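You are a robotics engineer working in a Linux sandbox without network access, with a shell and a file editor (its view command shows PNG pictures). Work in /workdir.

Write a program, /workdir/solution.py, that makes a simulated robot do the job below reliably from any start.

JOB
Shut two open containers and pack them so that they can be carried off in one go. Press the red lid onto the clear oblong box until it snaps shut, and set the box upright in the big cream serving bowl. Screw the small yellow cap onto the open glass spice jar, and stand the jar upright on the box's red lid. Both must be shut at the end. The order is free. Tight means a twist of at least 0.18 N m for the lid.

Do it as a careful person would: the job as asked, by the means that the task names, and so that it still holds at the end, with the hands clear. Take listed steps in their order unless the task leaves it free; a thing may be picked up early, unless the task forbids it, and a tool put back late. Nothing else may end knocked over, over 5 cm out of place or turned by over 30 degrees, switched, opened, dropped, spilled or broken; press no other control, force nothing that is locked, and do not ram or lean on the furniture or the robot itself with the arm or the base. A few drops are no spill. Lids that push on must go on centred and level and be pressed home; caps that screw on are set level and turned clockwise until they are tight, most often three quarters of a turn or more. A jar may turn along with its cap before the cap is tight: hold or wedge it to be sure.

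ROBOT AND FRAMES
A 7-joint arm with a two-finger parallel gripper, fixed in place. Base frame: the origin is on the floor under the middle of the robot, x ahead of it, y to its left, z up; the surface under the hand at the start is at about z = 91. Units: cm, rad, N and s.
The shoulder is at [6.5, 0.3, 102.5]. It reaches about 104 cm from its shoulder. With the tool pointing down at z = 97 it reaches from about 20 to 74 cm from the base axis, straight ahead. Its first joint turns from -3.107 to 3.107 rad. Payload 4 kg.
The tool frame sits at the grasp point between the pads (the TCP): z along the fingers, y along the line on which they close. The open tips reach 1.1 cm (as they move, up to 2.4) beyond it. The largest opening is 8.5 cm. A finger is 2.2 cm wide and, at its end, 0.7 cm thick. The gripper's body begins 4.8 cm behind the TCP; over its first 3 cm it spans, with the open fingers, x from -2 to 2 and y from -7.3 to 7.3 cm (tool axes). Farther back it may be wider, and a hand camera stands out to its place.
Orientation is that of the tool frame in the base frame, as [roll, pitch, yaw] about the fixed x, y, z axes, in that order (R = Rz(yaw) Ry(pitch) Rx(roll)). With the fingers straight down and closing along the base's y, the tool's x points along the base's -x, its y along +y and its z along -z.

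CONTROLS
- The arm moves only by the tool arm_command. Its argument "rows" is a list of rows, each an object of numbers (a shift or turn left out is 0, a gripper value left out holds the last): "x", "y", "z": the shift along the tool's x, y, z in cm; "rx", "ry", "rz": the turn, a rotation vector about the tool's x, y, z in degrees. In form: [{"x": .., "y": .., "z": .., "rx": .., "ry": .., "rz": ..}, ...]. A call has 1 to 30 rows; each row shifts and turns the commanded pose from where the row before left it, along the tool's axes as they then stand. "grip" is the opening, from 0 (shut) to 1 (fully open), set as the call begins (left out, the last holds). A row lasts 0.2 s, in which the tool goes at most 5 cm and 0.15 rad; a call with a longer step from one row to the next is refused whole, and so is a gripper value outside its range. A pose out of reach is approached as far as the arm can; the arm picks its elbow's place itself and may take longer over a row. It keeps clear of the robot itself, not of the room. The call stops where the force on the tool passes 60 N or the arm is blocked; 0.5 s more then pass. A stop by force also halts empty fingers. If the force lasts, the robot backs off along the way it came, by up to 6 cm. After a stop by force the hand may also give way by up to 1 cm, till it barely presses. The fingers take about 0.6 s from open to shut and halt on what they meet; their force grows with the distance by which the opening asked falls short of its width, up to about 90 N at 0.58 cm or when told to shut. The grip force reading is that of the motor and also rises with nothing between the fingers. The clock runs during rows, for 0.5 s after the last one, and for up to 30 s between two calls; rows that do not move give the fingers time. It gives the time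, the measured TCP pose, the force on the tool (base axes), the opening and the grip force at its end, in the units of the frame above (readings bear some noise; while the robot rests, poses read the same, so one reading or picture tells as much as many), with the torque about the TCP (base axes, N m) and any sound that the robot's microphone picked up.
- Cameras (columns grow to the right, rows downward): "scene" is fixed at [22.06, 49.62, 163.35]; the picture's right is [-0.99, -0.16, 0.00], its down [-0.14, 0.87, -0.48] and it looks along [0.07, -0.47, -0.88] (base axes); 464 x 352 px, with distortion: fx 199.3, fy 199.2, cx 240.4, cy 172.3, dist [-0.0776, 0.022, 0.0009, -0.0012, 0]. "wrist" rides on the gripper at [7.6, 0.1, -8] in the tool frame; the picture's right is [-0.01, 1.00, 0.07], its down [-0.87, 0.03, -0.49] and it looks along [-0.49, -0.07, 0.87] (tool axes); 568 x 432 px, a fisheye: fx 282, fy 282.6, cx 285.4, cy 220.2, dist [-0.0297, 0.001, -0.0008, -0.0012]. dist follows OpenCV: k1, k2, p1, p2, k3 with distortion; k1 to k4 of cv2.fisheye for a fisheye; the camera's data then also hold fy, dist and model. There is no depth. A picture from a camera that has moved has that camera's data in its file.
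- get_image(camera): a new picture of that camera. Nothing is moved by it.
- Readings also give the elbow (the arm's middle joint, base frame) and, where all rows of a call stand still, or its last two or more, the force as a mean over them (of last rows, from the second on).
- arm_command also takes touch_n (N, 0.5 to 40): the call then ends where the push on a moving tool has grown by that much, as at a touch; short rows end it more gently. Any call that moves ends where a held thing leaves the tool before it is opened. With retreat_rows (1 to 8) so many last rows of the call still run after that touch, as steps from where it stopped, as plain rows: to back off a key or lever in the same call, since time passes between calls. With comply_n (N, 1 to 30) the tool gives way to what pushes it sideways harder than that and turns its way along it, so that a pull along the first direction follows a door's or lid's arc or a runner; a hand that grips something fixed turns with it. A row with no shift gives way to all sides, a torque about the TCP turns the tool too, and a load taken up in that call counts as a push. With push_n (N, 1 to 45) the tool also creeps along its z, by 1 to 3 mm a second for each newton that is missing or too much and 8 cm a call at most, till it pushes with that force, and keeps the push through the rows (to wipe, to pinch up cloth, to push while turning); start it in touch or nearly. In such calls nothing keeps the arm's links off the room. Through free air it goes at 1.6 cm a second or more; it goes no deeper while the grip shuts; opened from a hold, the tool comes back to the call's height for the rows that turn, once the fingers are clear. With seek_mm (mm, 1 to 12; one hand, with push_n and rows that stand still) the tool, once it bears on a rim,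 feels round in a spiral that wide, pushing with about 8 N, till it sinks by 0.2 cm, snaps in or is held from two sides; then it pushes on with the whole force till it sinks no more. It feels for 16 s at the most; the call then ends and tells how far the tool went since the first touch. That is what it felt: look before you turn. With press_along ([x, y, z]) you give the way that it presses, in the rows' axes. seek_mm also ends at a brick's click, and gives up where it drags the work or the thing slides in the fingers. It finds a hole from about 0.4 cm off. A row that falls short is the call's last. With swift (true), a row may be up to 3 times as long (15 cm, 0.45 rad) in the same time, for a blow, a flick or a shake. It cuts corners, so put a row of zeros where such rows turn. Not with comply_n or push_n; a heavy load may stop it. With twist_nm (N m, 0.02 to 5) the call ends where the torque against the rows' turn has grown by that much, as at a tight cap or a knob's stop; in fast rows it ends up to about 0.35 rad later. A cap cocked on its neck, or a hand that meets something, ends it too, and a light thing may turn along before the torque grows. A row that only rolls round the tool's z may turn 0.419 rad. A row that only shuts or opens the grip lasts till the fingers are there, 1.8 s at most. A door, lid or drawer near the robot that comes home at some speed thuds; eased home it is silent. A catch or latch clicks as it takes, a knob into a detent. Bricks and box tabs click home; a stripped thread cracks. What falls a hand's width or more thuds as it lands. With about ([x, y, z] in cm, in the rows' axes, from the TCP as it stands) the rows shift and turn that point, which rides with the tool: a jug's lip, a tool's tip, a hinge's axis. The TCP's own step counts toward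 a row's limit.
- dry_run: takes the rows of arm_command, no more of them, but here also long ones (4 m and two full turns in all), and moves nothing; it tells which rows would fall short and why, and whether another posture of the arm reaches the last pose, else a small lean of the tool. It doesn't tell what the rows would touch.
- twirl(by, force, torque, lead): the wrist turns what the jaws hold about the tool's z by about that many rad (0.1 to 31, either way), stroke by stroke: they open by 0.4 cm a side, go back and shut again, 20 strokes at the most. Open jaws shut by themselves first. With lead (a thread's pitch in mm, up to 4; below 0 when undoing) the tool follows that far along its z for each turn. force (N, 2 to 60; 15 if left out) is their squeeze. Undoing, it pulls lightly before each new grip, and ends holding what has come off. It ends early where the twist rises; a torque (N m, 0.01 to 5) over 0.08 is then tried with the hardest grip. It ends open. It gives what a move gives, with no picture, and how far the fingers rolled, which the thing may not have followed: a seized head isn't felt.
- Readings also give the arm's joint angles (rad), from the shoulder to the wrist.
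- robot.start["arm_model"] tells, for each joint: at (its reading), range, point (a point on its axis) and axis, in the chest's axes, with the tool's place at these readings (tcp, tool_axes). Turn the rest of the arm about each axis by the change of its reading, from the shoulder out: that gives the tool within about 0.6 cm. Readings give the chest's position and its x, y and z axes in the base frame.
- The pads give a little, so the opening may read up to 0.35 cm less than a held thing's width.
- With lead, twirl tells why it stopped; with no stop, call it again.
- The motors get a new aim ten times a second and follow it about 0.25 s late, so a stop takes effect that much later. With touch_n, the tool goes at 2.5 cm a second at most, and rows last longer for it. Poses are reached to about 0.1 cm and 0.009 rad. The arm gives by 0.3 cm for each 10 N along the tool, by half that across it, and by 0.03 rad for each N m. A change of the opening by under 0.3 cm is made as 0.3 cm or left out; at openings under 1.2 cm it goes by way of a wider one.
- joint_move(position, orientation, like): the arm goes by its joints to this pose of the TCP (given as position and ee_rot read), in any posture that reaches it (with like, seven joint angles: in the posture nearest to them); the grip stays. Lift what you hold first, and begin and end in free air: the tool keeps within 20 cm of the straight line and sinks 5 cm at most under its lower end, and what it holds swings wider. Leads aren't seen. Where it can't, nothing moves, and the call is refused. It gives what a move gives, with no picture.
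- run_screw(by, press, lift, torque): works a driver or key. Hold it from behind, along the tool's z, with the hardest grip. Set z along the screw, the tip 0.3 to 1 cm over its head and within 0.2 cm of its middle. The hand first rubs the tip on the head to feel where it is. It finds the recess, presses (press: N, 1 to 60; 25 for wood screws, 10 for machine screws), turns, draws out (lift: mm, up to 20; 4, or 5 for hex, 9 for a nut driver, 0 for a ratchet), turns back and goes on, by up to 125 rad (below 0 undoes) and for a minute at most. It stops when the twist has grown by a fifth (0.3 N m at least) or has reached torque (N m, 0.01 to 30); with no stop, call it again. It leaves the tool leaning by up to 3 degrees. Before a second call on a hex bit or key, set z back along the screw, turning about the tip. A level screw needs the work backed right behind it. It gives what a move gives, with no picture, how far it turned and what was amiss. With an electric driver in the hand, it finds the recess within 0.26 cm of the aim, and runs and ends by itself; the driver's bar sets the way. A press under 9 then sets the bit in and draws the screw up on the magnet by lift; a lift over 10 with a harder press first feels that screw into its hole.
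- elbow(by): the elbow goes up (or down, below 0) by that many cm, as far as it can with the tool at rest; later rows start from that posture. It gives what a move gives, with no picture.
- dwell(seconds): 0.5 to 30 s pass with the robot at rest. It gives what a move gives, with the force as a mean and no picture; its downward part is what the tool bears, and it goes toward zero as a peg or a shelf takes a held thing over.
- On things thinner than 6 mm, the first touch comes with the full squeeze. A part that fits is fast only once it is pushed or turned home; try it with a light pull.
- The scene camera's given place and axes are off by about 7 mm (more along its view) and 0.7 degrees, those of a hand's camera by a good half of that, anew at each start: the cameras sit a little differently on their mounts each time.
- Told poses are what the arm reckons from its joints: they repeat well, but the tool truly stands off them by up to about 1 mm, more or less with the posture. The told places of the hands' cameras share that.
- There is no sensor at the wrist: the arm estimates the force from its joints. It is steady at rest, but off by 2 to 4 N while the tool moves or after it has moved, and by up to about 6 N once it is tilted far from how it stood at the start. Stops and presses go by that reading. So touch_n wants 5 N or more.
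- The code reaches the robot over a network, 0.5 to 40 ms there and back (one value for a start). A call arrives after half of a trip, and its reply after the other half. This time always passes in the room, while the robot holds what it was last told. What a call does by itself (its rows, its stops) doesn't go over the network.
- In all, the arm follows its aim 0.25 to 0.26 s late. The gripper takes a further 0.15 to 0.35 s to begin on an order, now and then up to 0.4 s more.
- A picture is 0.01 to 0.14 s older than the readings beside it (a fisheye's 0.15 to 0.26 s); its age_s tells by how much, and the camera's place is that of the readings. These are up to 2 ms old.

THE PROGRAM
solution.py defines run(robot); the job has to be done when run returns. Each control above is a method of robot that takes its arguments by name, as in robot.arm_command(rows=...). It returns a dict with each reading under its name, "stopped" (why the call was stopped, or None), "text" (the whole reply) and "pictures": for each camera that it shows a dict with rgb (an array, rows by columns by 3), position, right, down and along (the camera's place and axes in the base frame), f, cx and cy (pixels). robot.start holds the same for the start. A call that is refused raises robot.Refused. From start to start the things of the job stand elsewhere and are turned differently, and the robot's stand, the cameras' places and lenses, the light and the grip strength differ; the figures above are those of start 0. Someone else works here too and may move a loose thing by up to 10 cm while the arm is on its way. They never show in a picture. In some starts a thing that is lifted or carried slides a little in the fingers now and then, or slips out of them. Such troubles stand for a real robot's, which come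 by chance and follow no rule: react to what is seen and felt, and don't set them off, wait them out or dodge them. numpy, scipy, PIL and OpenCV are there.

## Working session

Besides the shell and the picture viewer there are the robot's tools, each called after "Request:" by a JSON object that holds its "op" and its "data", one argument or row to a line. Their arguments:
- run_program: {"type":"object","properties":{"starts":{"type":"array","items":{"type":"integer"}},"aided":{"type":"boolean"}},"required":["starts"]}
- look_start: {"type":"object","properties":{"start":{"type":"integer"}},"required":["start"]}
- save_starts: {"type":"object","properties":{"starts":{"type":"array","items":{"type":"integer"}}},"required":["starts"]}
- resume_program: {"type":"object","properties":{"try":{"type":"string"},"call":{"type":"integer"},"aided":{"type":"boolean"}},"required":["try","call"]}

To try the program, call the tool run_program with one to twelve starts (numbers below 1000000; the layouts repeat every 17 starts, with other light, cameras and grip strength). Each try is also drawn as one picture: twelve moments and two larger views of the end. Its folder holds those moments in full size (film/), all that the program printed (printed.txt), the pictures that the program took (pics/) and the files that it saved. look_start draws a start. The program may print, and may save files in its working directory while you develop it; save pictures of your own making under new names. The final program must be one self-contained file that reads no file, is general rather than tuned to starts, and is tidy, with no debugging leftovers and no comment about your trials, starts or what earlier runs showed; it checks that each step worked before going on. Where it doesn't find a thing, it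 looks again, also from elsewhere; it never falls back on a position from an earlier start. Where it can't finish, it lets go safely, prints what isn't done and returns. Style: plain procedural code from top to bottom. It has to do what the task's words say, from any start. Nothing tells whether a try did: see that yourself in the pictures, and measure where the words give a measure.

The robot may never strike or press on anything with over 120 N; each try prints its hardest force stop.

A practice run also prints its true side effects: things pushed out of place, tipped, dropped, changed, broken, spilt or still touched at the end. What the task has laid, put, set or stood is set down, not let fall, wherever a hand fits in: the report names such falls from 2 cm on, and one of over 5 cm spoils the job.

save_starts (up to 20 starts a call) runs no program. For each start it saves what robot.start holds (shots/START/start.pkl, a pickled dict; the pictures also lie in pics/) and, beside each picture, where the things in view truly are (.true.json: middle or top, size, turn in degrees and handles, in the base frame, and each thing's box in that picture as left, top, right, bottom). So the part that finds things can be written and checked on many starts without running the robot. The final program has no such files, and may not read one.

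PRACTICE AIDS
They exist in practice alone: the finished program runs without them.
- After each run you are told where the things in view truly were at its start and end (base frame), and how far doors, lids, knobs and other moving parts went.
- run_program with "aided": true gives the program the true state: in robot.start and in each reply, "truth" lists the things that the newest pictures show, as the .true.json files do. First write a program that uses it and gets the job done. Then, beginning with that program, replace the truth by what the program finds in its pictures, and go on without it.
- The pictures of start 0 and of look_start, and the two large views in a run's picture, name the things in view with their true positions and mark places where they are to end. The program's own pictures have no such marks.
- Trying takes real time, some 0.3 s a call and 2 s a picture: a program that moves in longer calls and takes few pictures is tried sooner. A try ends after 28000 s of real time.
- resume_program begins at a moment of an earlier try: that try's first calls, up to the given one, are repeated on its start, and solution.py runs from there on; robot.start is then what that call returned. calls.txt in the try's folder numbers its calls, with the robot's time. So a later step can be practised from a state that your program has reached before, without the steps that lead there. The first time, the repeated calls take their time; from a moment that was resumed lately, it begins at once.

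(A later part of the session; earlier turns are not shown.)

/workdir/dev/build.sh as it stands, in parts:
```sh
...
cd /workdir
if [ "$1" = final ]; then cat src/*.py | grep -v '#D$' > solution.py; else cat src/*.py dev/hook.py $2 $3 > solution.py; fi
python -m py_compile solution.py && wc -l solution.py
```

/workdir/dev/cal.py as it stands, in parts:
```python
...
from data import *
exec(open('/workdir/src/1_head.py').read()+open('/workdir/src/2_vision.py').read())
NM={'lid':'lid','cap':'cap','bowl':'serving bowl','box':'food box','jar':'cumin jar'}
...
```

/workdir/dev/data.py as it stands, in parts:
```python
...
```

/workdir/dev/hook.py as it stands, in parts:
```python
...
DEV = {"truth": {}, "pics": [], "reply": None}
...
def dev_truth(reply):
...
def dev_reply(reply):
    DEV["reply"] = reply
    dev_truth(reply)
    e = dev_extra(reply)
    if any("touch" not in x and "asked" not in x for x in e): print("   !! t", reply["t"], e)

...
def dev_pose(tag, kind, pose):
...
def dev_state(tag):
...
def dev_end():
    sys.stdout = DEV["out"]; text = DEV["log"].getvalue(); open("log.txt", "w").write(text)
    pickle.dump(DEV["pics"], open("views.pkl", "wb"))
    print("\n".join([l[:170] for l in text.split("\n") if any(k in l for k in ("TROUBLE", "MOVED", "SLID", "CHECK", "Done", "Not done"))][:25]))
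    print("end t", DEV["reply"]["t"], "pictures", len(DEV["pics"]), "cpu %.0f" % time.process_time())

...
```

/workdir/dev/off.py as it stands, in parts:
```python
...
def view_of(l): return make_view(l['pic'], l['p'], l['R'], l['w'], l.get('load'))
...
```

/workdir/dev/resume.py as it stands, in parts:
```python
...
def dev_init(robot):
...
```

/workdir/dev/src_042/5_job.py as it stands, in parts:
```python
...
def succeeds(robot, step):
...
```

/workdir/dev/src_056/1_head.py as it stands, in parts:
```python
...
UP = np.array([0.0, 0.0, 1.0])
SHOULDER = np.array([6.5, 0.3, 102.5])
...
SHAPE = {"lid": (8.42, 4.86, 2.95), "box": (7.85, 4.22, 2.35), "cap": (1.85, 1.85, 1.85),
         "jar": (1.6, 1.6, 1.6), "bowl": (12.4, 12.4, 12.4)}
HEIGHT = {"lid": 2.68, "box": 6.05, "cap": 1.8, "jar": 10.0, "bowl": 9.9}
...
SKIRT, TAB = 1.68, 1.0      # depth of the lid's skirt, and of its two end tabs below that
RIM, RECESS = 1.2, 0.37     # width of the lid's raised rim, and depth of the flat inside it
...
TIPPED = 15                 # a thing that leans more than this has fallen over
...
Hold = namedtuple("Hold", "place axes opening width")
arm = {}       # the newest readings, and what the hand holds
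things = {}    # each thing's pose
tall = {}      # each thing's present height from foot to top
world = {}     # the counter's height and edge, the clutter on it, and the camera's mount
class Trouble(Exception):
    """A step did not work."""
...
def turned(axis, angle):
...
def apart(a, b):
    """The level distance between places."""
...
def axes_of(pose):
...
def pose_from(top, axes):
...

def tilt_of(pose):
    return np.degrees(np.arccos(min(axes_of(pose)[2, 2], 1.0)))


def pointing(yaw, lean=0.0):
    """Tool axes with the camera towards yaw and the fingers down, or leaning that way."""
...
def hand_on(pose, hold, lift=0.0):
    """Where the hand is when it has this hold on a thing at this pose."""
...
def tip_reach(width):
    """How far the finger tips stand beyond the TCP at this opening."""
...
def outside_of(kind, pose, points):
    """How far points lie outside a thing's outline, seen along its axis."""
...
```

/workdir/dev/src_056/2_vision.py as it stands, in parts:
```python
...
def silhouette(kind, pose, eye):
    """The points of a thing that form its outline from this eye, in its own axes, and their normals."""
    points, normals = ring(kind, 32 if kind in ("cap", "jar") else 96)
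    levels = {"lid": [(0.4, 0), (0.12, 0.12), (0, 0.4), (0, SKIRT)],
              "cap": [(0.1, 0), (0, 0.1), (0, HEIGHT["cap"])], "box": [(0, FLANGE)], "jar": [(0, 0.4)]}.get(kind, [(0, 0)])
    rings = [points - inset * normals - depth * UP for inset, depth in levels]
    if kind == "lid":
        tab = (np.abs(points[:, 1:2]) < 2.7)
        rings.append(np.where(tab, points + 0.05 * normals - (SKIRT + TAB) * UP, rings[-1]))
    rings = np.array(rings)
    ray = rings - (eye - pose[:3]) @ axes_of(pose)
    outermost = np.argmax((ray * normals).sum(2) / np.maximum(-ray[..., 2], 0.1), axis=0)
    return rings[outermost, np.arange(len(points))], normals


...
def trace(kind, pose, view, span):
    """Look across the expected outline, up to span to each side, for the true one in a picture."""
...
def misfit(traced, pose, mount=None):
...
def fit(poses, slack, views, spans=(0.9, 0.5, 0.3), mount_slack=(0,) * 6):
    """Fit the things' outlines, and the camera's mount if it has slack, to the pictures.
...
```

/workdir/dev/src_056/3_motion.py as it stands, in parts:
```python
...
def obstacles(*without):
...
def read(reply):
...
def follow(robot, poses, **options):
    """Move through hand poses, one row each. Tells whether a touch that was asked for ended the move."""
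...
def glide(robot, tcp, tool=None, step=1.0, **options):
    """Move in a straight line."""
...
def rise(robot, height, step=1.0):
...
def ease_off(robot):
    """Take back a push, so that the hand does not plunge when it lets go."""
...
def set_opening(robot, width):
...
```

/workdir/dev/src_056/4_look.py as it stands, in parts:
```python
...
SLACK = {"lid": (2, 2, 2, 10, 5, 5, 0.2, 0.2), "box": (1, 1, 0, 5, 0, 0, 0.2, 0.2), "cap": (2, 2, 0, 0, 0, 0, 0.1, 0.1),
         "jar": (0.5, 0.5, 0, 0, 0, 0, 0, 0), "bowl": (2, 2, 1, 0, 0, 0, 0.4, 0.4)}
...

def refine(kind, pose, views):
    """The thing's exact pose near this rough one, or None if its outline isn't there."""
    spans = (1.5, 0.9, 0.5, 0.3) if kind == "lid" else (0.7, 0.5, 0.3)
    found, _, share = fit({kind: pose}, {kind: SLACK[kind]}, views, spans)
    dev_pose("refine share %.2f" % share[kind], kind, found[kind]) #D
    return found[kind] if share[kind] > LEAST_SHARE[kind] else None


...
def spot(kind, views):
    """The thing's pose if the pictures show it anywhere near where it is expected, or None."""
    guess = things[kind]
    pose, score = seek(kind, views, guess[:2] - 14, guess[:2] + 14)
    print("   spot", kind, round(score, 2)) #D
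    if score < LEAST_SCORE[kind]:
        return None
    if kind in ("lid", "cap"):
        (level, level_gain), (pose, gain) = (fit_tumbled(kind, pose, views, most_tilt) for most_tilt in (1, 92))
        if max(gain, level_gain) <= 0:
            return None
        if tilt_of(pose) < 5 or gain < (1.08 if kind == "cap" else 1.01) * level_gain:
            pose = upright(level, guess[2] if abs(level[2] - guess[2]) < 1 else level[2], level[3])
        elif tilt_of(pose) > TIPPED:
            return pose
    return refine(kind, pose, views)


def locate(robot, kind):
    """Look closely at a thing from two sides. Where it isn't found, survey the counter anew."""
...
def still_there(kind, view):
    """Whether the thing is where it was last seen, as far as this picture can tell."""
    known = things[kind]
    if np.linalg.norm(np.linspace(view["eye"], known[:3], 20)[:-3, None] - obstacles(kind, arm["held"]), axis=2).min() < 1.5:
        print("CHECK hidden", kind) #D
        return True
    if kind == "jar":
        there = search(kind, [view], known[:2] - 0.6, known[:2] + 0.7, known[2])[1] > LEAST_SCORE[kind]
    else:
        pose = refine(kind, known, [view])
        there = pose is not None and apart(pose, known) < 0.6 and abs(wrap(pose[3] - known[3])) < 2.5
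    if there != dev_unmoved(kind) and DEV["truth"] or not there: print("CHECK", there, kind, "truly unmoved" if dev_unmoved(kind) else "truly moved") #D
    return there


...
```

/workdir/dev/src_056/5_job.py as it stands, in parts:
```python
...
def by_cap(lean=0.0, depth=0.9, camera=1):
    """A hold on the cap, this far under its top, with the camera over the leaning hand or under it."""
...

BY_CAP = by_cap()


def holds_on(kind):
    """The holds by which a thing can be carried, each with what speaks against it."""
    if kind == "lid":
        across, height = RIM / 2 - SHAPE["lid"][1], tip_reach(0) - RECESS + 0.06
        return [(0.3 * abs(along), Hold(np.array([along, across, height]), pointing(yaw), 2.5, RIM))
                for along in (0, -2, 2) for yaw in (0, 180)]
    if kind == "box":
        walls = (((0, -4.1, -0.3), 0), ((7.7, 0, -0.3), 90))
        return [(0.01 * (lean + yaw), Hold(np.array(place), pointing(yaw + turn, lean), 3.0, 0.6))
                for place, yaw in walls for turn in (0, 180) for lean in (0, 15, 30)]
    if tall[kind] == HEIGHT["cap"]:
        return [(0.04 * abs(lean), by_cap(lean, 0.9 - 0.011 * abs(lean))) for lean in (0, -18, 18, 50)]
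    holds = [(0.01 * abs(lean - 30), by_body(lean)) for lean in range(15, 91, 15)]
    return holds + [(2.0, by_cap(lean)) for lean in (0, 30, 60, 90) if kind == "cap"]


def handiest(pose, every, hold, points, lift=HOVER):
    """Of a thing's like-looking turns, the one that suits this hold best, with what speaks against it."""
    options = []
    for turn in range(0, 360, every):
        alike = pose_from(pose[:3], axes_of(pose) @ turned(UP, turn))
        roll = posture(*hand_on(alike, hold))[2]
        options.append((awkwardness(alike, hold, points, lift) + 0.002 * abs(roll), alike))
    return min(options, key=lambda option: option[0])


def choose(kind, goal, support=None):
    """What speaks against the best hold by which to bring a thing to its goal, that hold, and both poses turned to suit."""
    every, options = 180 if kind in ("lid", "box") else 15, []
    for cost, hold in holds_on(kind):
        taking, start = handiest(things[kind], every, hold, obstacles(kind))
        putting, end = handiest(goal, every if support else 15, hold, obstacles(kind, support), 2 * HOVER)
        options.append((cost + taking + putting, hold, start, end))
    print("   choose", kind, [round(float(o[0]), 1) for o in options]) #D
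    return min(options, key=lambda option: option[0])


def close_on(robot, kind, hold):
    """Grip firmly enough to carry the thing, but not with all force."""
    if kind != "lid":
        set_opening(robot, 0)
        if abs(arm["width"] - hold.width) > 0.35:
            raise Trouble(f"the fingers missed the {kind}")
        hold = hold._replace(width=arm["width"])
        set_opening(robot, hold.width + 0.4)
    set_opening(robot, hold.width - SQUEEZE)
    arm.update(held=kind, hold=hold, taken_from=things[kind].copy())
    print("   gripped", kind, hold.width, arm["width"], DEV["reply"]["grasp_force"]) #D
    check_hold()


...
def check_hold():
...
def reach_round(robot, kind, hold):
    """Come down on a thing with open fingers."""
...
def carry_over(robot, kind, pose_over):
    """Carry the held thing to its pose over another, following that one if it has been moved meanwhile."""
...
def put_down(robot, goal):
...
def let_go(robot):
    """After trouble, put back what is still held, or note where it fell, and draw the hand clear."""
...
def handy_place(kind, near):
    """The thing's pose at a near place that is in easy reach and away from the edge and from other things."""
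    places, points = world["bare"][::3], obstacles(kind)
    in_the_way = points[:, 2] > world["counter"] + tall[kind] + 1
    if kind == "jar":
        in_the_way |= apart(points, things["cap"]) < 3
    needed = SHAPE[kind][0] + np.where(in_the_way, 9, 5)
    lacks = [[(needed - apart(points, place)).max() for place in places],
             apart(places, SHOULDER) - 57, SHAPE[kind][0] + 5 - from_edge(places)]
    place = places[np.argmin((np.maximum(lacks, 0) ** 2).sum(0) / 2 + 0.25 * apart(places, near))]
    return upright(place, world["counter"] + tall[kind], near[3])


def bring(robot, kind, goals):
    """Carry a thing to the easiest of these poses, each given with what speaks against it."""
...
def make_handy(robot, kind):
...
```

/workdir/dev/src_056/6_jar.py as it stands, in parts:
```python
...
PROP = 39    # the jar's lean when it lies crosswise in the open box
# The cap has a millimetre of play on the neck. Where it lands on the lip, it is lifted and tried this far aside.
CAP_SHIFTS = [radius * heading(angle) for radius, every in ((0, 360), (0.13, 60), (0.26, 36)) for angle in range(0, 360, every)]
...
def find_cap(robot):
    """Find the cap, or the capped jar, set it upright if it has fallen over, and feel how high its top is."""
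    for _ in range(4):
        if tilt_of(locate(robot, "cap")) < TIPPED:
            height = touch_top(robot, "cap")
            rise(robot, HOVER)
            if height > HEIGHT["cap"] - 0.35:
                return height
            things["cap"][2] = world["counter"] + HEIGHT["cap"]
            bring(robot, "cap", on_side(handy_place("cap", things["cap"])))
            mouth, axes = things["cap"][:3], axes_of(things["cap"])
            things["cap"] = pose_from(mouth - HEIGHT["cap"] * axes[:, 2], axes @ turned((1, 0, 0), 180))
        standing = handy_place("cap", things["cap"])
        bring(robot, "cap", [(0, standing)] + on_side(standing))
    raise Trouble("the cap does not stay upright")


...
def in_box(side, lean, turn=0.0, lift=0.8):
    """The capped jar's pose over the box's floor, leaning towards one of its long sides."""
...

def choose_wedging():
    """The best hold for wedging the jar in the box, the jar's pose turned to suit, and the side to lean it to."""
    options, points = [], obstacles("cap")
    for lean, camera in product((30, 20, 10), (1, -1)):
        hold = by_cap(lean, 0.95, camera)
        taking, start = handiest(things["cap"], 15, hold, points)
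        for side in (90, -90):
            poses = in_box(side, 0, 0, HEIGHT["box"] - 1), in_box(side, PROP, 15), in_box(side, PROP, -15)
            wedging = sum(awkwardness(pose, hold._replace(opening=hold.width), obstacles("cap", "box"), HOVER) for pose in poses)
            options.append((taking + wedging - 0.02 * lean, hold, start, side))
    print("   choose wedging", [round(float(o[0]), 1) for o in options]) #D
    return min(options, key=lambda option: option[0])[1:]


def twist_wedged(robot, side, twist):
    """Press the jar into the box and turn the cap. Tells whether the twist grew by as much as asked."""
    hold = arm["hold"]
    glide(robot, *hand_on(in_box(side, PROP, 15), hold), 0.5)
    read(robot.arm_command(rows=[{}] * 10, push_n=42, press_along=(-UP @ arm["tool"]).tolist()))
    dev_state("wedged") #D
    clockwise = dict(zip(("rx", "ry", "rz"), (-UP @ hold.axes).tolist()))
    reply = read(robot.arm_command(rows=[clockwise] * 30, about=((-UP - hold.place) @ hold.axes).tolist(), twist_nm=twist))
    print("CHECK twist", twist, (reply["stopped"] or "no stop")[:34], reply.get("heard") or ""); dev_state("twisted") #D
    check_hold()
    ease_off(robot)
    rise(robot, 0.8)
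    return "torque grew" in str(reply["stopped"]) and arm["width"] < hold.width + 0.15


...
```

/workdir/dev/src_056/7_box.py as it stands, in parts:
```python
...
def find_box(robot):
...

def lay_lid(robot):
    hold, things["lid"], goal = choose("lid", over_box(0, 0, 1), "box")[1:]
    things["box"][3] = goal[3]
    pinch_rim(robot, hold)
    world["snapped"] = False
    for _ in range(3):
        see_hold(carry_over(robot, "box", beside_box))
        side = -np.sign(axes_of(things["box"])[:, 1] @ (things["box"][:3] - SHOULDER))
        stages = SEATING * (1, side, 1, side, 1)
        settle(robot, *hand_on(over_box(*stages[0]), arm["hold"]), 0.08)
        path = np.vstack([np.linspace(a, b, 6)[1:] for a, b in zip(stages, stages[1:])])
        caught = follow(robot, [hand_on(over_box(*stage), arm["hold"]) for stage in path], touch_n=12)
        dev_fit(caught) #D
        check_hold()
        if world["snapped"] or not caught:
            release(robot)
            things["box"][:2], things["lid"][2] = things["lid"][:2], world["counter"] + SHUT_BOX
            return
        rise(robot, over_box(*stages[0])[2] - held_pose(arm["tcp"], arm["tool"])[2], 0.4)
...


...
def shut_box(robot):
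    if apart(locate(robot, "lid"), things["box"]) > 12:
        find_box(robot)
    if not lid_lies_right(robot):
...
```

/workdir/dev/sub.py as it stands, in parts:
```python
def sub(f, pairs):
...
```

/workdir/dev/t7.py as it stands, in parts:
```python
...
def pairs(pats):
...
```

```bash
cd /workdir && grep -h "" /dev/null; for r in runs/04[589]_* runs/05[56]_*; do grep -H "SLID\|slipped\|left the\|leaves" $r/log.txt | cut -c6-200; done; echo; grep -v "tumbled\|spot" runs/056_start28/log.txt | sed -n '/lid slipped\|TROUBLE shut_box/,$p' | cut -c1-240 | head -30
```

```text
045_start1/log.txt:   SLID jar [-0.3   0.03  0.23] tilt 2 t 126.1 w 4.16
045_start1/log.txt:   SLID lid [-1.04  0.53  8.31] tilt 0 t 555.0 w 1.0
045_start1/log.txt:   !! t 555.0 ['stopped in row 6: the held thing left the tool; the commanded pose is now the measured one']
045_start1/log.txt:TROUBLE shut_box stopped in row 6: the held thing left the tool; the commanded pose is now the measured one
045_start1/log.txt:  trouble t 555.0 [45.43 15.51 13.  ] F [-1.4, 1.6, -0.1] Mz 0.08 w 1.0 q7 -68 ('lid', [48.0, 18.5, 92.7], -58.0, 0) stopped in row 6: the held thing left the too
045_start1/log.txt:   SLID lid [-0.12  0.47  6.75] tilt 0 t 596.6 w 1.0
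045_start1/log.txt:   !! t 596.6 ['stopped in row 4: the held thing left the tool; the commanded pose is now the measured one']
045_start1/log.txt:TROUBLE shut_box stopped in row 4: the held thing left the tool; the commanded pose is now the measured one
045_start1/log.txt:  trouble t 596.6 [44.34 16.17 11.48] F [-0.9, -0.4, -1.2] Mz 0.05 w 1.0 q7 -74 ('lid', [47.5, 18.3, 92.7], -59.0, 0) stopped in row 4: the held thing left the too
045_start1/log.txt:   SLID lid [0.  0.  0.3] tilt 5 t 640.8 w 1.2
045_start4/log.txt:   SLID cap [-0.04  0.   -0.24] tilt 6 t 385.8 w 3.95
045_start4/log.txt:   SLID cap [-0.04 -0.05 -0.32] tilt 6 t 387.7 w 3.93
045_start5/log.txt:   SLID cap [ 0.06 -0.01 -0.23] tilt 0 t 205.6 w 3.89
045_start6/log.txt:   SLID cap [ 0.51 -4.61 15.56] tilt 90 t 341.7 w 3.6
045_start6/log.txt:   !! t 341.7 ['stopped in row 7: the held thing left the tool; the commanded pose is now the measured one']
045_start6/log.txt:TROUBLE tighten stopped in row 7: the held thing left the tool; the commanded pose is now the measured one
045_start6/log.txt:  trouble t 341.7 [53.77 13.18 19.42] F [-1.2, -0.2, 0.1] Mz 0.21 w 3.6 q7 -8 ('jar', [53.7, 13.3, 92.3], -173.0, 90) ('cap', [53.1, 17.7, 92.3], -173.0, 90) stopped in row 7: 
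045_start9/log.txt:TROUBLE shut_box the lid slipped out of the fingers
048_start10/log.txt:TROUBLE shut_box the lid slipped out of the fingers
048_start4/log.txt:   SLID cap [ 0.09 -0.   -0.21] tilt 0 t 311.2 w 3.93
049_start11/log.txt:   SLID lid [0.12 1.55 7.57] tilt 0 t 591.2 w 0.99
049_start11/log.txt:   !! t 591.2 ['stopped in row 5: the held thing left the tool; the commanded pose is now the measured one']
049_start11/log.txt:TROUBLE shut_box stopped in row 5: the held thing left the tool; the commanded pose is now the measured one
049_start11/log.txt:  trouble t 591.2 [61.2  32.57 12.22] F [0.8, -1.4, -1.5] Mz -0.03 w 0.99 q7 58 ('lid', [58.5, 32.6, 92.0], -86.0, 0) stopped in row 5: the held thing left the too
049_start14/log.txt:   SLID jar [-0.13 -0.03  0.2 ] tilt 2 t 148.1 w 4.17
049_start14/log.txt:   SLID lid [ 0.03 -0.2   0.35] tilt 5 t 461.1 w 1.21
049_start16/log.txt:   SLID cap [ 0.12  0.12 -0.18] tilt 0 t 315.1 w 3.87
049_start16/log.txt:TROUBLE tighten the cap slipped out of the fingers
049_start5/log.txt:   SLID lid [ 1.28 -1.32  8.24] tilt 0 t 454.8 w 1.01
049_start5/log.txt:   !! t 454.8 ['stopped in row 6: the held thing left the tool; the commanded pose is now the measured one']
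049_start5/log.txt:TROUBLE shut_box stopped in row 6: the held thing left the tool; the commanded pose is now the measured one
049_start5/log.txt:  trouble t 454.8 [47.26 23.79 13.08] F [1.2, 1.0, -0.1] Mz -0.06 w 1.01 q7 70 ('lid', [49.6, 26.1, 93.7], -63.0, 0) stopped in row 6: the held thing left the too
049_start5/log.txt:   SLID lid [0.74 1.29 5.87] tilt 20 t 501.0 w 0.67
049_start5/log.txt:   !! t 501.0 ['stopped in row 12: the held thing left the tool; the commanded pose is now the measured one']
049_start5/log.txt:TROUBLE shut_box stopped in row 12: the held thing left the tool; the commanded pose is now the measured one
049_start5/log.txt:  trouble t 501.0 [50.65 17.1  13.05] F [-0.4, 2.9, 0.3] Mz -0.11 w 0.67 q7 52 ('lid', [56.7, 17.1, 96.4], -85.0, 20) stopped in row 12: the held thing left the to
049_start5/log.txt:   SLID lid [ 0.34 -1.12  6.7 ] tilt 22 t 554.1 w 1.01
049_start5/log.txt:   !! t 554.1 ['stopped in row 5: the held thing left the tool; the commanded pose is now the measured one']
049_start5/log.txt:TROUBLE shut_box stopped in row 5: the held thing left the tool; the commanded pose is now the measured one
049_start5/log.txt:  trouble t 554.1 [52.52 17.45 13.98] F [-1.8, 0.1, 0.2] Mz -0.01 w 1.01 q7 54 ('lid', [56.0, 14.6, 96.7], -79.0, 22) stopped in row 5: the held thing left the too
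055_start16/log.txt:   SLID cap [-5.94  3.62  6.33] tilt 7 t 425.6 w 3.77
055_start16/log.txt:   !! t 425.6 ['stopped in row 12: the held thing left the tool; the commanded pose is now the measured one']
055_start16/log.txt:TROUBLE tighten stopped in row 12: the held thing left the tool; the commanded pose is now the measured one
055_start16/log.txt:  trouble t 425.6 [57.74  3.11 19.35] F [-0.9, 0.4, 2.5] Mz -0.15 w 3.77 q7 80 [0.5 0. ] ('box', [55.1, 8.8, 94.0], 179.0, 0) ('jar', [60.1, 0.7, 96.1], -175.0, 7) ('cap', [60
055_start16/log.txt:   SLID cap [-0.34 -1.04 -0.11] tilt 0 t 427.1 w 3.77
056_start28/log.txt:   SLID jar [0.05 0.03 1.23] tilt 0 t 172.5 w 4.16
056_start28/log.txt:   !! t 172.5 ['stopped in row 8: the held thing left the tool; the commanded pose is now the measured one']
056_start28/log.txt:TROUBLE lay_cap stopped in row 8: the held thing left the tool; the commanded pose is now the measured one
056_start28/log.txt:  trouble t 172.5 [70.52 -1.59  7.38] F [-0.7, -0.2, -1.0] Mz 0.13 w 4.16 q7 -25 [ 0.51 -0.  ] ('jar', [71.3, -1.8, 95.2], -123.0, 0) stopped in row 8: the held thing left the
056_start28/log.txt:   SLID lid [ 1.32 11.56  9.52] tilt 171 t 542.8 w 1.08
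056_start28/log.txt:   !! t 542.8 ['heard: thud', 'stopped in row 8: the held thing left the tool; the commanded pose is now the measured one']
056_start28/log.txt:TROUBLE shut_box stopped in row 8: the held thing left the tool; the commanded pose is now the measured one
056_start28/log.txt:  trouble t 542.8 [60.83 31.29 14.7 ] F [-1.3, 1.1, 0.7] Mz -0.05 w 1.08 q7 54 [ 0.01 -0.  ] ('lid', [68.1, 32.5, 92.6], -86.0, 171) stopped in row 8: the held thing left the 
056_start28/log.txt:   SLID lid [ 0.44 -0.19  0.09] tilt 170 t 544.3 w 1.04
056_start28/log.txt:TROUBLE shut_box the lid slipped out of the fingers
056_start28/log.txt:TROUBLE shut_box the lid slipped out of the fingers
056_start29/log.txt:   SLID cap [ 0.22 -0.05  0.05] tilt 2 t 652.1 w 4.28
056_start31/log.txt:   SLID jar [-0.21  0.05  0.35] tilt 2 t 168.7 w 4.16
056_start31/log.txt:   SLID cap [-0.18 -0.14 -0.02] tilt 1 t 330.8 w 3.92
056_start31/log.txt:   SLID cap [-0.29  0.04  0.19] tilt 2 t 622.7 w 4.16

TROUBLE shut_box stopped in row 8: the held thing left the tool; the commanded pose is now the measured one
  trouble t 542.8 [60.83 31.29 14.7 ] F [-1.3, 1.1, 0.7] Mz -0.05 w 1.08 q7 54 [ 0.01 -0.  ] ('lid', [68.1, 32.5, 92.6], -86.0, 171) stopped in row 8: the held thing left the too
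   SLID lid [ 0.44 -0.19  0.09] tilt 170 t 544.3 w 1.04
 #52 refine share 0.89 lid [68.11 32.58 93.82] err [ 0.34  0.18 -1.08 -0.2 ] [-4.2   7.77  0.11  0.07] tilt 170
CHECK tilted lid [68.11 32.58 93.82] 9 {'name': 'lid', 'centre': [67.9, 32.9, 92.5], 'size': [17.0, 9.8, 1.7], 'yaw': -84.0, 'tilt': 170, 'foot_top_z': [90.0, 94.9]}
 #54 refine share 0.89 lid [68.3 32.6 93.8] err [ 0.34  0.37 -1.1   0.11] [-8.48  8.6   0.12  0.12] tilt 170
CHECK tilted lid [68.3 32.6 93.8] 12 {'name': 'lid', 'centre': [67.9, 32.9, 92.5], 'size': [17.0, 9.8, 1.7], 'yaw': -84.0, 'tilt': 170, 'foot_top_z': [90.0, 94.9]}
 #56 refine share 0.99 box [54.11 12.04 96.29] err [-0.1  -0.04 -0.01 -0.21] [ 0.    0.    0.06 -0.03] tilt 0
   choose lid [10.8, 5.6, 9.0, 11.9, 10.2, 5.5]
   !! t 587.9 ['out of reach, approached as far as the arm can: row 30 (row 30: joint 4, 6 at its end (1 is at the shoulder); short by 3.5 cm and 0.0 rad)']
   !! t 588.6 ['out of reach, approached as far as the arm can: row 1 (row 1: joint 4, 6 at its end (1 is at the shoulder); short by 2.4 cm and 0.0 rad)']
   !! t 590.8 ['out of reach, approached as far as the arm can: row 4 (row 4: joint 4, 6 at its end (1 is at the shoulder); short by 3.3 cm and 0.0 rad)']
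TROUBLE shut_box the arm fell short of its aim
  trouble t 590.8 [64.04 29.56  9.96] F [-1.2, -1.2, 0.7] Mz -0.16 w 0.0 q7 70 [ 0.15 -0.14] ('lid', [67.9, 32.9, 92.5], -84.0, 170) 
 #58 refine share 0.89 lid [68.32 32.61 93.82] err [ 0.34  0.39 -1.08  0.08] [-8.47  8.56  0.11  0.12] tilt 170
CHECK tilted lid [68.32 32.61 93.82] 12 {'name': 'lid', 'centre': [67.9, 32.9, 92.5], 'size': [17.0, 9.8, 1.7], 'yaw': -84.0, 'tilt': 170, 'foot_top_z': [90.0, 94.9]}
 #60 refine share 0.99 box [54.11 12.05 96.29] err [-0.1  -0.03 -0.01 -0.08] [ 0.    0.    0.06 -0.03] tilt 0
   choose lid [10.9, 7.1, 9.0, 13.5, 10.2, 7.0]
   !! t 623.0 ['out of reach, approached as far as the arm can: row 19 (row 19: joint 4, 6 at its end (1 is at the shoulder); short by 3.5 cm and 0.0 rad)']
   !! t 625.0 ['out of reach, approached as far as the arm can: row 3 (row 3: the arm is stretched; short by 0.3 cm and 0.0 rad)']
TROUBLE shut_box the arm fell short of its aim
  trouble t 625.0 [63.88 29.35 10.14] F [-1.0, -0.5, 1.7] Mz 0.01 w 0.0 q7 70 [ 0.15 -0.15] ('lid', [67.9, 32.9, 92.5], -84.0, 170) 
 #62 refine share 0.84 lid [67.98 32.59 93.54] err [ 0.32  0.05 -1.36 -0.13] [4.52 7.8  0.16 0.04] tilt 170
CHECK tilted lid [67.98 32.59 93.54] 9 {'name': 'lid', 'centre': [67.9, 32.9, 92.5], 'size': [17.0, 9.8, 1.7], 'yaw': -84.0, 'tilt': 170, 'foot_top_z': [90.0, 94.9]}
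 #64 refine share 0.99 box [54.12 12.05 96.29] err [-0.09 -0.03 -0.01 -0.12] [ 0.    0.    0.04 -0.04] tilt 0
   choose lid [7.0, 4.7, 2.8, 9.0, 7.8, 6.0]
 #65 refine share 0.94 lid [67.83 32.83 93.55] err [ 0.06 -0.08 -1.35  0.04] [3.45 8.66 0.31 0.01] tilt 170
  touch lid 2.39 t 672.1 [67.91 32.45  4.34] F [-0.7, -0.4, 2.9] Mz -0.03 w 0.0 q7 -105 [-0.14 -0.08] ('lid', [67.9, 33.0, 92.4], -84.0, 170) stopped in row 12: the force on the tool chan
   gripped lid 1.2 1.0 0.1
TROUBLE shut_box the lid slipped out of the fingers
```

View /workdir/runs/056_start28/film.png

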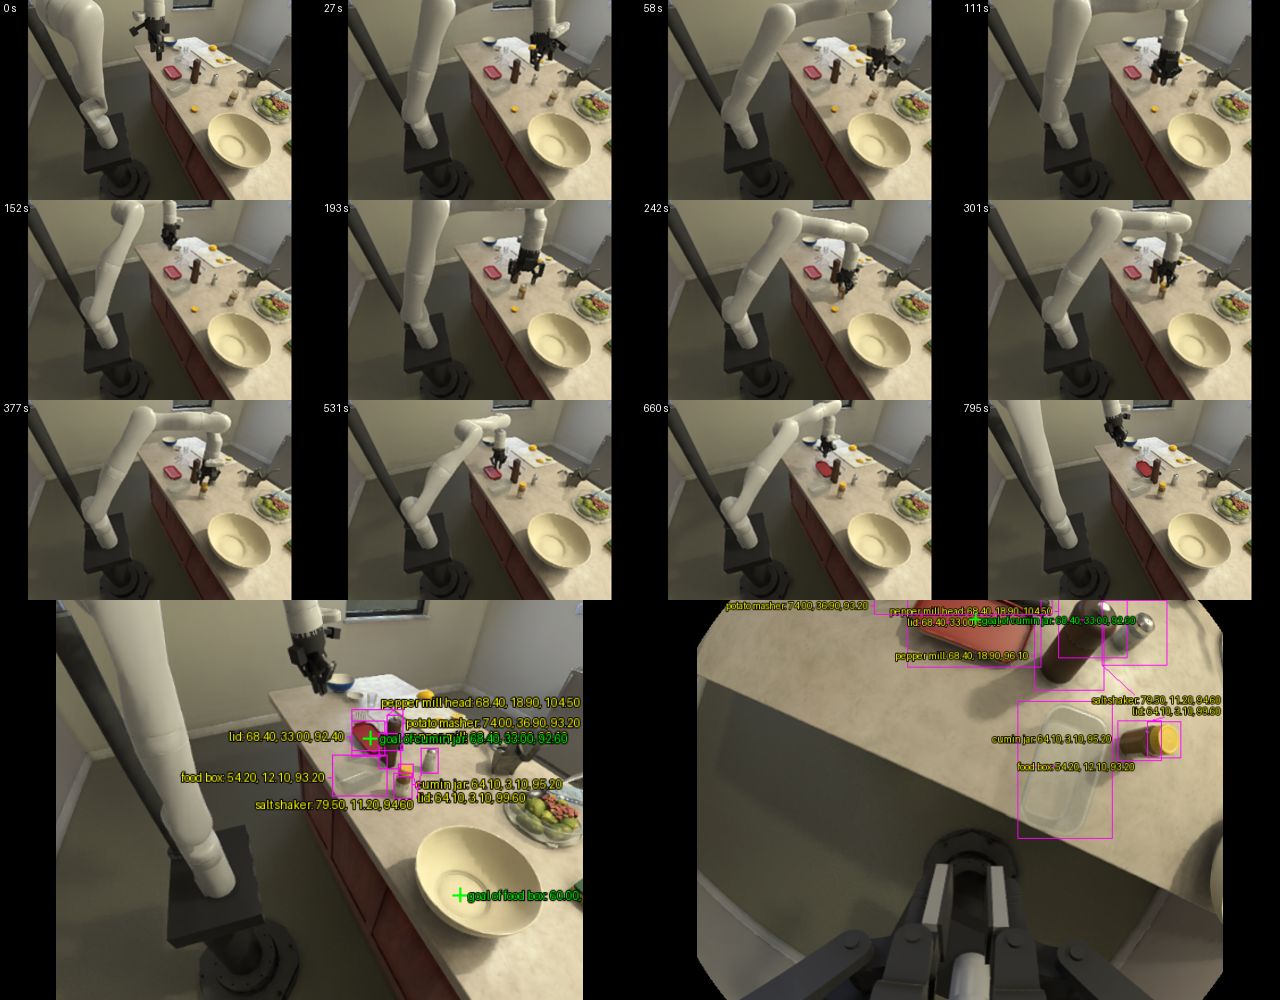

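```bash
cd /workdir && cat dev/off.py dev/t7.py dev/t4.py dev/sub.py
```

```text
"""offline harness: exec source, load surveys"""
import sys, os, glob, pickle, time; sys.path.insert(0, '/workdir/dev')
from data import tile
src = "".join(open(f).read() for f in sorted(glob.glob('/workdir/src/*.py')))
exec("\n".join(l for l in src.split("\n") if not l.endswith("#D")).split("def run(")[0])
np.set_printoptions(precision=2, suppress=True, linewidth=200)
NAMES = {"food box": "box", "cumin jar": "jar", "serving bowl": "bowl"}
def truth_of(l):
    T = l['truth']
    return {NAMES.get(k, k): v for k, v in T.items()}
def view_of(l): return make_view(l['pic'], l['p'], l['R'], l['w'], l.get('load'))
def surveys(pats=('016', '017', '021', '024')):
    f = '/workdir/dev/cal2.pkl'
    cal = pickle.load(open(f, 'rb')) if os.path.exists(f) else {}
    for pat in pats:
        for d in sorted(glob.glob('/workdir/runs/%s*' % pat)):
            if not os.path.exists(d + '/views.pkl'): continue
            L = pickle.load(open(d + '/views.pkl', 'rb')); name = d.split('/')[-1].replace('start', '')
            arm.update(held=None); tall.update(HEIGHT); things.clear()
            world.update(counter=91.0, mount=np.zeros(6), clutter=np.zeros((0, 3)))
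            V = [view_of(l) for l in L[:8]]
            if name not in cal:
                rough = {k: search(k, V, *AREA, 91 + HEIGHT[k])[0] for k in ("lid", "cap", "bowl")}
                slack = {k: np.maximum(SLACK[k], (0, 0, 2, 0, 0, 0, 0, 0)) for k in rough}
                cal[name] = fit(rough, slack, V, (1.5, 0.9, 0.5, 0.3), (0.4, 0.4, 0.4, 0.5, 0.5, 0.5))
                pickle.dump(cal, open(f, 'wb'))
            found, mount, share = cal[name]
            things.update({k: v.copy() for k, v in found.items()}); world.update(mount=mount.copy(), counter=found["lid"][2] - HEIGHT["lid"])
            T = {}
            for l in L[:8]: T.update(truth_of(l))
            yield name, L, V, T
def tpose(T, k): return upright(np.array(T[k]['centre']), world['counter'] + HEIGHT[k], T[k]['yaw'])
exec(open('/workdir/dev/off.py').read())
from scipy.optimize import minimize
def pairs(pats):
  for pat in pats:
    for d in sorted(glob.glob('/workdir/runs/'+pat)):
        L=pickle.load(open(d+'/views.pkl','rb')); i=0
        while i<len(L)-1:
            if 'look_at' not in L[i]['stack']: i+=1; continue
            l=L[i]; i+=2; world.update(mount=l['mount'],counter=l['counter']); things.clear(); things.update(l['things']); tall.update(l['tall'])
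            eye=(np.array(l['pic']['position'])+L[i-1]['pic']['position'])/2
            kind=min(things,key=lambda k:apart(things[k],eye)+0.3*(k in('bowl','box')))
            if 'stow_jar' in l['stack'] : kind='cap'
            if kind in L[i-1]['truth']: yield d[-11:],i,kind,L[i-1]['truth'],L[i-2:i]
if __name__=='__main__':
  for d,i,kind,T,P in pairs(sys.argv[1:]):
    if kind!='cap': continue
    V=[view_of(p) for p in P]; t=T['cap']; c=np.array(t['centre'])
    cols=[(v["shows"][kind]-0.45)*v["open"] for v in V]; o=ring(kind,24)[0]
    res=[]
    for tilt in (0,30,55,90):
      for free in (0,1):
        def cost(f):
            ax=Rotation.from_euler("ZY",[f[3],tilt],degrees=True).as_matrix(); s=f[4] if free else 0
            pts=f[:3]+np.vstack([o*(1+s/1.85)+(.84+s)*UP,o*(1+s/1.85)-(.84+s)*UP])@ax.T
            return -sum(g[shadow(v,pts)].sum() for v,g in zip(V,cols))
        r=differential_evolution(cost,[(x-.7,x+.7) for x in c]+[(-180,180),(-.25,.1)],maxiter=25,popsize=8,polish=False,seed=0); res.append((-r.fun,r.x[4]))
    res=np.array(res); print(d,i,t['tilt'],res[0::2,0]/res[0,0],res[1::2,0]/res[1,0],'%.2f'%res[1,1])
exec(open('/workdir/dev/t7.py').read().split("if __name__")[0])
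E={'cap':[], 'lid':[]}
for d,i,kind,T,P in pairs(sys.argv[1:]):
    if kind not in E: continue
    t=T[kind]; t0=time.time(); q=spot(kind,[view_of(p) for p in P])
    if q is None: print(d,i,kind,'NONE'); continue
    e=np.r_[apart(q[:3]-.85*axes_of(q)[:,2],np.array(t['centre'])),(q[:3]-.85*axes_of(q)[:,2])[2]-t['centre'][2],tilt_of(q)-t['tilt'],time.time()-t0]; E[kind].append(e)
    if e[0]>.6 or abs(e[1])>.9 or abs(e[2])>4 or t['tilt']>10: print(d,i,kind,e,t['tilt'], 'jar' in T and round(wrap(bearing(axes_of(q)[:,2])-bearing(np.array(t['centre'])-T['jar']['centre']))))
for k in E:
    if E[k]: print(k,len(E[k]),np.min(E[k],0),np.mean(E[k],0),np.max(E[k],0))
def sub(f, pairs):
    s=open(f).read()
    for a,b in pairs:
        if isinstance(a,tuple):
            i=s.index(a[0]); j=s.index(a[1],i) if a[1] else len(s); s=s[:i]+b+s[j:]
        else:
            assert s.count(a)==1,(f,a,s.count(a)); s=s.replace(a,b)
    open(f,'w').write(s)
```

```bash
cd /workdir && python - <<'E'
import sys; sys.path.insert(0,'dev')
from sub import sub
sub('src/2_vision.py',[("np.maximum(-ray[..., 2], 0.1), axis=0)","np.maximum(np.abs(ray[..., 2]), 0.1), axis=0)")])
E
cat > dev/t8.py <<'E'
exec(open('/workdir/dev/t7.py').read().split("if __name__")[0])
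def flip(pose, depth):
    axes=axes_of(pose); return pose_from(pose[:3]-depth*axes[:,2], axes@turned((1,0,0),180))
for d,i,kind,T,P in pairs(sys.argv[1:]):
    if kind!='lid' or tall['lid']>3: continue
    t=T[kind]; V=[view_of(p) for p in P]; q=spot(kind,V)
    if q is None: print(d,i,'NONE'); continue
    out=[]
    for p in (q, flip(q,SKIRT)):
        f,_,s=fit({'lid':p},{'lid':SLACK['lid']},V,(1.5,.9,.5,.3))
        e=np.concatenate([misfit(trace('lid',f['lid'],v,.9),f['lid']) for v in V])
        out+= [s['lid'], np.minimum(np.abs(e),4).mean(), tilt_of(f['lid']), (f['lid'][:3]-.85*axes_of(f['lid'])[:,2])[2]-t['centre'][2]]
    print(d,i,t['tilt'],np.array(out))
E
(python dev/t8.py '056_start2[1-8]' > dev/a.txt &  python dev/t8.py '049_start5' '049_start11' '056_start29' '056_start3*' '055_start1*' > dev/b.txt; wait; cat dev/a.txt dev/b.txt)
```

```text
056_start21 16 0 [  1.     0.35   0.68   0.16   0.85   0.61 179.06  -0.05]
056_start21 46 0 [  1.     0.23   0.41   0.3    0.85   0.56 179.39   0.06]
056_start22 16 0 [  1.     0.1    0.29   0.65   0.88   0.51 179.76  -0.69]
056_start22 39 0 [  1.     0.12   0.49  -0.1    0.88   0.56 179.57  -1.43]
056_start22 46 4 [  1.     0.27   4.35   0.25   0.8    0.71 176.03  -0.05]
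056_start24 16 0 [  1.     0.3    0.25   0.03   0.89   0.67 179.61  -0.02]
056_start24 41 0 [  1.     0.36   0.3   -0.03   0.88   0.71 179.55  -0.07]
056_start25 16 0 [  1.     0.38   0.06  -0.18   0.89   0.7  179.7   -0.23]
056_start25 45 0 [  1.     0.27   0.4    0.13   0.88   0.66 179.89  -0.01]
056_start26 16 0 [  0.99   0.34   0.37   0.09   0.88   0.68 179.39   0.01]
056_start26 38 0 [  1.     0.27   0.61  -0.1    0.88   0.64 179.23  -0.23]
056_start27 16 0 [  1.     0.17   0.32   0.77   0.91   0.49 179.78  -0.56]
056_start27 42 0 [  1.     0.32   0.26   0.28   0.9    0.6  179.71  -1.06]
056_start28 16 0 [  1.     0.15   0.2    0.34   0.87   0.63 179.63   0.12]
056_start28 47 0 [  1.     0.2    0.32   0.     0.88   0.66 179.74  -0.08]
056_start28 52 170 [  0.89   0.52   9.     0.46   0.98   0.44 171.67  -0.1 ]
056_start28 54 170 [  0.89   0.57  12.54   0.46   0.97   0.26 171.1   -0.34]
056_start28 58 170 [  0.88   0.61  12.31   0.48   0.97   0.29 171.43  -0.29]
056_start28 62 170 [  0.85   0.67   9.14   0.14   0.98   0.33 170.38  -0.29]
056_start28 67 170 [  0.9    0.72  10.45  -0.35   0.97   0.36 170.09  -0.38]
056_start28 72 170 [  0.85   0.73  10.     0.61   0.98   0.64 171.2   -0.4 ]
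/049_start5 16 0 [  1.     0.4    0.51  -0.09   0.87   0.82 178.15  -0.29]
/049_start5 38 0 [  1.     0.42   0.64   0.24   0.89   0.83 175.11  -0.35]
/049_start5 43 0 [  1.     0.37   0.8    0.26   0.91   0.78 179.51  -1.05]
/049_start5 48 20 [  0.98   0.42  22.26   0.44   0.83   0.87 162.08   0.17]
/049_start5 53 22 [  0.99   0.43  24.26   0.32   0.86   0.82 159.85   0.33]
049_start11 16 0 [  1.     0.11   0.55   0.84   0.89   0.51 179.64   0.45]
049_start11 45 0 [  1.     0.11   0.07  -0.09   0.85   0.53 179.2   -0.54]
049_start11 50 0 [  1.     0.11   0.18  -0.16   0.86   0.58 179.07  -0.47]
056_start29 16 0 [  1.     0.12   0.25   0.36   0.94   0.46 179.88  -0.02]
056_start29 44 0 [  1.     0.16   0.15   0.04   0.85   0.51 179.81  -0.27]
056_start30 16 0 [  1.     0.13   0.25   0.26   0.91   0.52 179.97  -1.09]
056_start30 39 0 [  1.     0.1    0.36  -0.2    0.9    0.51 179.67  -1.55]
056_start31 16 0 [  1.     0.12   0.39  -0.23   0.92   0.48 179.31  -0.62]
056_start31 42 0 [  1.     0.11   0.61   0.12   0.92   0.45 179.3   -0.26]
055_start13 16 0 [  1.     0.12   0.37   0.45   0.91   0.5  179.65  -0.85]
055_start13 35 0 [  1.     0.17   0.35   0.05   0.92   0.47 179.75  -1.28]
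055_start15 16 0 [  1.     0.38   0.72   0.72   0.91   0.58 179.76  -0.59]
055_start15 38 0 [  1.     0.24   0.75   0.32   0.9    0.51 179.35  -0.97]
055_start16 16 0 [  1.     0.4    0.59  -0.11   0.9    0.57 179.79  -1.38]
055_start16 46 0 [  1.     0.14   0.38   0.07   0.9    0.6  179.37  -1.13]
```

```bash
cd /workdir && python - <<'E'
import sys; sys.path.insert(0,'dev')
from sub import sub
sub('src/1_head.py',[("def tilt_of(pose):",'''def overturned(pose, height):
    """The pose of a thing of this height that fills the same space the other way up."""
    axes = axes_of(pose)
    return pose_from(pose[:3] - height * axes[:, 2], axes @ turned((1, 0, 0), 180))


def tilt_of(pose):''')])
sub('src/4_look.py',[
(('def refine(','    dev_pose("refine'),'''def refine(kind, guesses, views):
    """The thing's exact pose near the best of these rough ones, or None if its outline isn't there."""
    spans = (1.5, 0.9, 0.5, 0.3) if kind == "lid" else (0.7, 0.5, 0.3)
    matches = [fit({kind: pose}, {kind: SLACK[kind]}, views, spans) for pose in guesses]
    found, _, share = max(matches, key=lambda match: match[2][kind])
'''),
('''        elif tilt_of(pose) > TIPPED:
            return pose
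    return refine(kind, pose, views)''','''        elif tilt_of(pose) > (TIPPED if kind == "cap" else 45):
            return pose
    loose_lid = tall[kind] == HEIGHT["lid"]
    return refine(kind, [pose, overturned(pose, SKIRT)] if loose_lid else [pose], views)'''),
("refine(kind, known, [view])","refine(kind, [known], [view])"),
])
sub('src/5_job.py',[
('''BY_CAP = by_cap()
''','''def by_tab(lean, end):
    """A hold on an end tab of the lid that lies on its back."""
    tool = turned((1, 0, 0), 180) @ pointing(90, lean)
    tip = np.array([end * SHAPE["lid"][0], -0.02 * lean, -0.95 - 1.1 * np.sin(np.radians(lean))])
    return Hold(tip - tip_reach(0) * tool[:, 2], tool, 2.5, 0.35)


BY_CAP = by_cap()
'''),
('''    if kind == "lid":
        across, height''','''    if kind == "lid" and tilt_of(things[kind]) > 90:
        return [(0.0, by_tab(lean, end)) for lean in (0, 30, 60) for end in (1, -1)]
    if kind == "lid":
        across, height'''),
('''    every, options = 180 if kind in ("lid", "box") else 15, []
''','''    every, options = 180 if kind in ("lid", "box") else 15, []
    any_turn = not support and abs(axes_of(goal)[2, 2]) > 0.99
'''),
("every if support else 15, hold","15 if any_turn else every, hold"),
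('''    if kind != "lid":
        set_opening(robot, 0)''','''    if hold.width != RIM:
        set_opening(robot, 0)'''),
("apart(places, SHOULDER) - 57,",'apart(places, SHOULDER) - (50 if kind == "box" else 57),'),
])
sub('src/6_jar.py',[
(('            mouth, axes = things','        standing = handy'),'''            things["cap"] = overturned(things["cap"], HEIGHT["cap"])
'''),
(('def choose_wedging','    options, points'),'''def choose_wedging():
    """What speaks against the best hold for wedging the jar, that hold, the jar's pose turned to suit and the side to lean to."""
'''),
("product((30, 20, 10), (1, -1))","product((30, 20), (1, -1))"),
('''    return min(options, key=lambda option: option[0])[1:]


def twist''','''    return min(options, key=lambda option: option[0])


def twist'''),
(('def twist_wedged',None),'''def twist_wedged(robot, side):
    """Press the jar into the box and turn the cap. Tells whether the twist grew enough to make it tight."""
    hold, heights = arm["hold"], []
    clockwise = dict(zip(("rx", "ry", "rz"), (-UP @ hold.axes).tolist()))
    for twist in TWISTS:
        glide(robot, *hand_on(in_box(side, PROP, 15), hold), 0.5)
        read(robot.arm_command(rows=[{}] * 10, push_n=42, press_along=(-UP @ arm["tool"]).tolist()))
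        dev_state("wedged") #D
        heights.append(arm["tcp"][2])
        reply = read(robot.arm_command(rows=[clockwise] * 30, about=((-UP - hold.place) @ hold.axes).tolist(), twist_nm=twist))
        print("CHECK twist", twist, (reply["stopped"] or "no stop")[:34], reply.get("heard") or ""); dev_state("twisted") #D
        check_hold()
        tight = "torque grew" in str(reply["stopped"]) and arm["width"] < hold.width + 0.15
        box_gave_way = arm["tcp"][2] < heights[0] - 0.6
        ease_off(robot)
        rise(robot, 0.8)
        if tight or box_gave_way:
            return tight
    return False


def twist_in_box(robot):
    """Wedge the jar in the open box, with its foot against one side and its body on the other's rim, and twist."""
    find_cap(robot)
    find_box(robot)
    if choose_wedging()[0] > 1.5:
        make_handy(robot, "box")
    hold, things["cap"], side = choose_wedging()[1:]
    reach_round(robot, "cap", hold)
    close_on(robot, "cap", hold)
    carry_over(robot, "box", lambda: in_box(side, 0, 0, HEIGHT["box"] + 1))
    if glide(robot, *hand_on(in_box(side, 0), arm["hold"]), 0.5, touch_n=12):
        raise Trouble("the jar does not go into the box")
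    set_opening(robot, 0)
    leans = [hand_on(in_box(side, lean), arm["hold"]) for lean in np.linspace(0, PROP, 14)]
    follow(robot, leans)
    world["tight"] |= twist_wedged(robot, side)
    glide(robot, *leans[-1], 0.5)
    follow(robot, leans[::-1])
    rise(robot, HEIGHT["box"])
    put_down(robot, handiest(handy_place("cap", arm["taken_from"]), 15, hold, obstacles("cap"))[1])


def tighten(robot):
    """Glass turns too easily on the counter, so the last twist is given in the box."""
    for _ in range(2):
        if not world["tight"]:
            twist_in_box(robot)
    find_cap(robot)
    if outside_of("box", things["box"], things["cap"][:3]) < 3:
        make_handy(robot, "cap")
'''),
('''# The cap has a millimetre''','''# The arm's own friction counts as up to 0.2 N m, so that much more is asked for than the 0.18 N m that are tight.
TWISTS = (0.55, 0.48, 0.42, 0.38)
# The cap has a millimetre'''),
])
sub('src/7_box.py',[
('''def lay_lid(robot):''','''def find_lid(robot):
    """Find the loose lid. If it lies on its back, lean it over on one long edge so that it tips onto its tabs."""
    for _ in range(4):
        if tilt_of(locate(robot, "lid")) < 90:
            return things["lid"]
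        on_back = overturned(handy_place("lid", things["lid"]), HEIGHT["lid"])
        on_edge = [np.r_[on_back[:2], world["counter"] + 5.1, yaw, 68, 0, 0, 0] for yaw in range(0, 360, 30)]
        bring(robot, "lid", [(3, on_back)] + [(0, pose) for pose in on_edge])
    raise Trouble("the lid does not turn over")


def lay_lid(robot):'''),
('if apart(locate(robot, "lid"), things["box"]) > 12:','if apart(find_lid(robot), things["box"]) > 12:'),
])
sub('dev/hook.py',[('''    DEV["reply"] = reply
    dev_truth(reply)
''','''    DEV["reply"] = reply
    DEV.setdefault("q", []).append([reply["t"], *reply["joint angles"], *reply["position"], bool(arm.get("held"))])
    dev_truth(reply)
'''),('''    pickle.dump(DEV["pics"]''','''    np.save("joints.npy", np.array(DEV["q"], float))
    pickle.dump(DEV["pics"]''')])
E
cat > dev/x12.py <<'E'

def dev_run(robot):
    T, out = dev_init(robot)
    for _ in range(3):
        if succeeds(robot, find_lid): break
        let_go(robot)
    out(T["lid"]["centre"], T["lid"]["tilt"], things["lid"])
E
python dev/resume.py 056_start28 51 && dev/build.sh dev dev/state.py dev/x12.py
```

```text
t 549.1 None ['succeeds', 'shut_box', 'locate', 'look_at']
260 549.1 s get_image
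1583 solution.py
```

```bash
cd /workdir && grep -n "def find_lid\|def twist_in_box\|def by_tab\|def dev_init" solution.py && ls runs | tail -2
```

```text
864:def by_tab(lean, end):
1280:def twist_in_box(robot):
1339:def find_lid(robot):
1568:def dev_init(robot):
056_start30
056_start31
```

Request:
{"op": "resume_program", "data": {
  "try": "056_start28",
  "call": 260,
  "aided": true
}}

```text
start 28: the program ran to its end; ended at 635 s after 31 calls; force stops 0; side effects: none; picture: runs/057_start28/film.png
truly, at the start (base frame, cm): food box middle [53.8, 12.4, 93.2], turned 17.0 degrees; serving bowl top [60.0, -31.8, 91.0], turned -79.0 degrees; cumin jar middle [78.0, -8.5, 95.2], turned -99.0 degrees; lid middle [57.8, 32.8, 92.0], turned -88.0 degrees; lid middle [55.6, -5.8, 91.1], turned -128.0 degrees; pepper mill head middle [68.4, 18.9, 104.5], turned to 0.0 degrees (shut 0.0, open 360.0); pepper mill middle [68.4, 18.9, 96.1], turned -42.0 degrees
truly, at the end (base frame, cm): food box middle [54.2, 12.1, 93.2], turned 12.0 degrees; serving bowl top [60.0, -31.8, 91.0], turned -79.0 degrees; cumin jar middle [64.1, 3.1, 95.2], turned 26.0 degrees; lid middle [53.7, -7.2, 92.0], turned 61.0 degrees; lid middle [64.1, 3.1, 99.6], turned -176.0 degrees; serving bowl middle [60.0, -31.8, 95.2], turned -79.0 degrees; pepper mill middle [68.4, 18.9, 96.1], turned -42.0 degrees; salt shaker middle [79.5, 11.2, 94.6], turned -91.0 degrees
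truly, parts that move: pepper mill head turns from 0 (shut) to 360 (open) degrees: 0 at the start, 0 to 0 on the way, 0 at the end; citrus press lever turns from 143 (shut) to 0 (open) degrees: -0 at the start, -0 to -0 on the way, -0 at the end
[53.7, -7.2, 92.0] 0 [53.79 -7.3  92.76 60.96  0.    0.    0.    0.  ]
CHECK tilted lid [68.04 32.97 91.69] 172 {'name': 'lid', 'centre': [67.9, 32.9, 92.5], 'size': [17.0, 9.8, 1.7], 'yaw': -84.0, 'tilt': 170, 'foot_top_z': [90.0, 94.9]}
CHECK tilted lid [68.09 32.96 91.36] 171 {'name': 'lid', 'centre': [67.9, 32.9, 92.5], 'size': [17.0, 9.8, 1.7], 'yaw': -84.0, 'tilt': 170, 'foot_top_z': [90.0, 94.9]}
   SLID lid [0.04 0.01 0.24] tilt 141 t 597.6 w 0.36
   MOVED lid [59.2, -8.6, 95.1] 60.0 -> [53.8, -7.2, 92.5] 62.0 4 t 613.9 tcp [ 47.98 -11.66  99.98]
end t 635.3 pictures 8 cpu 18
```

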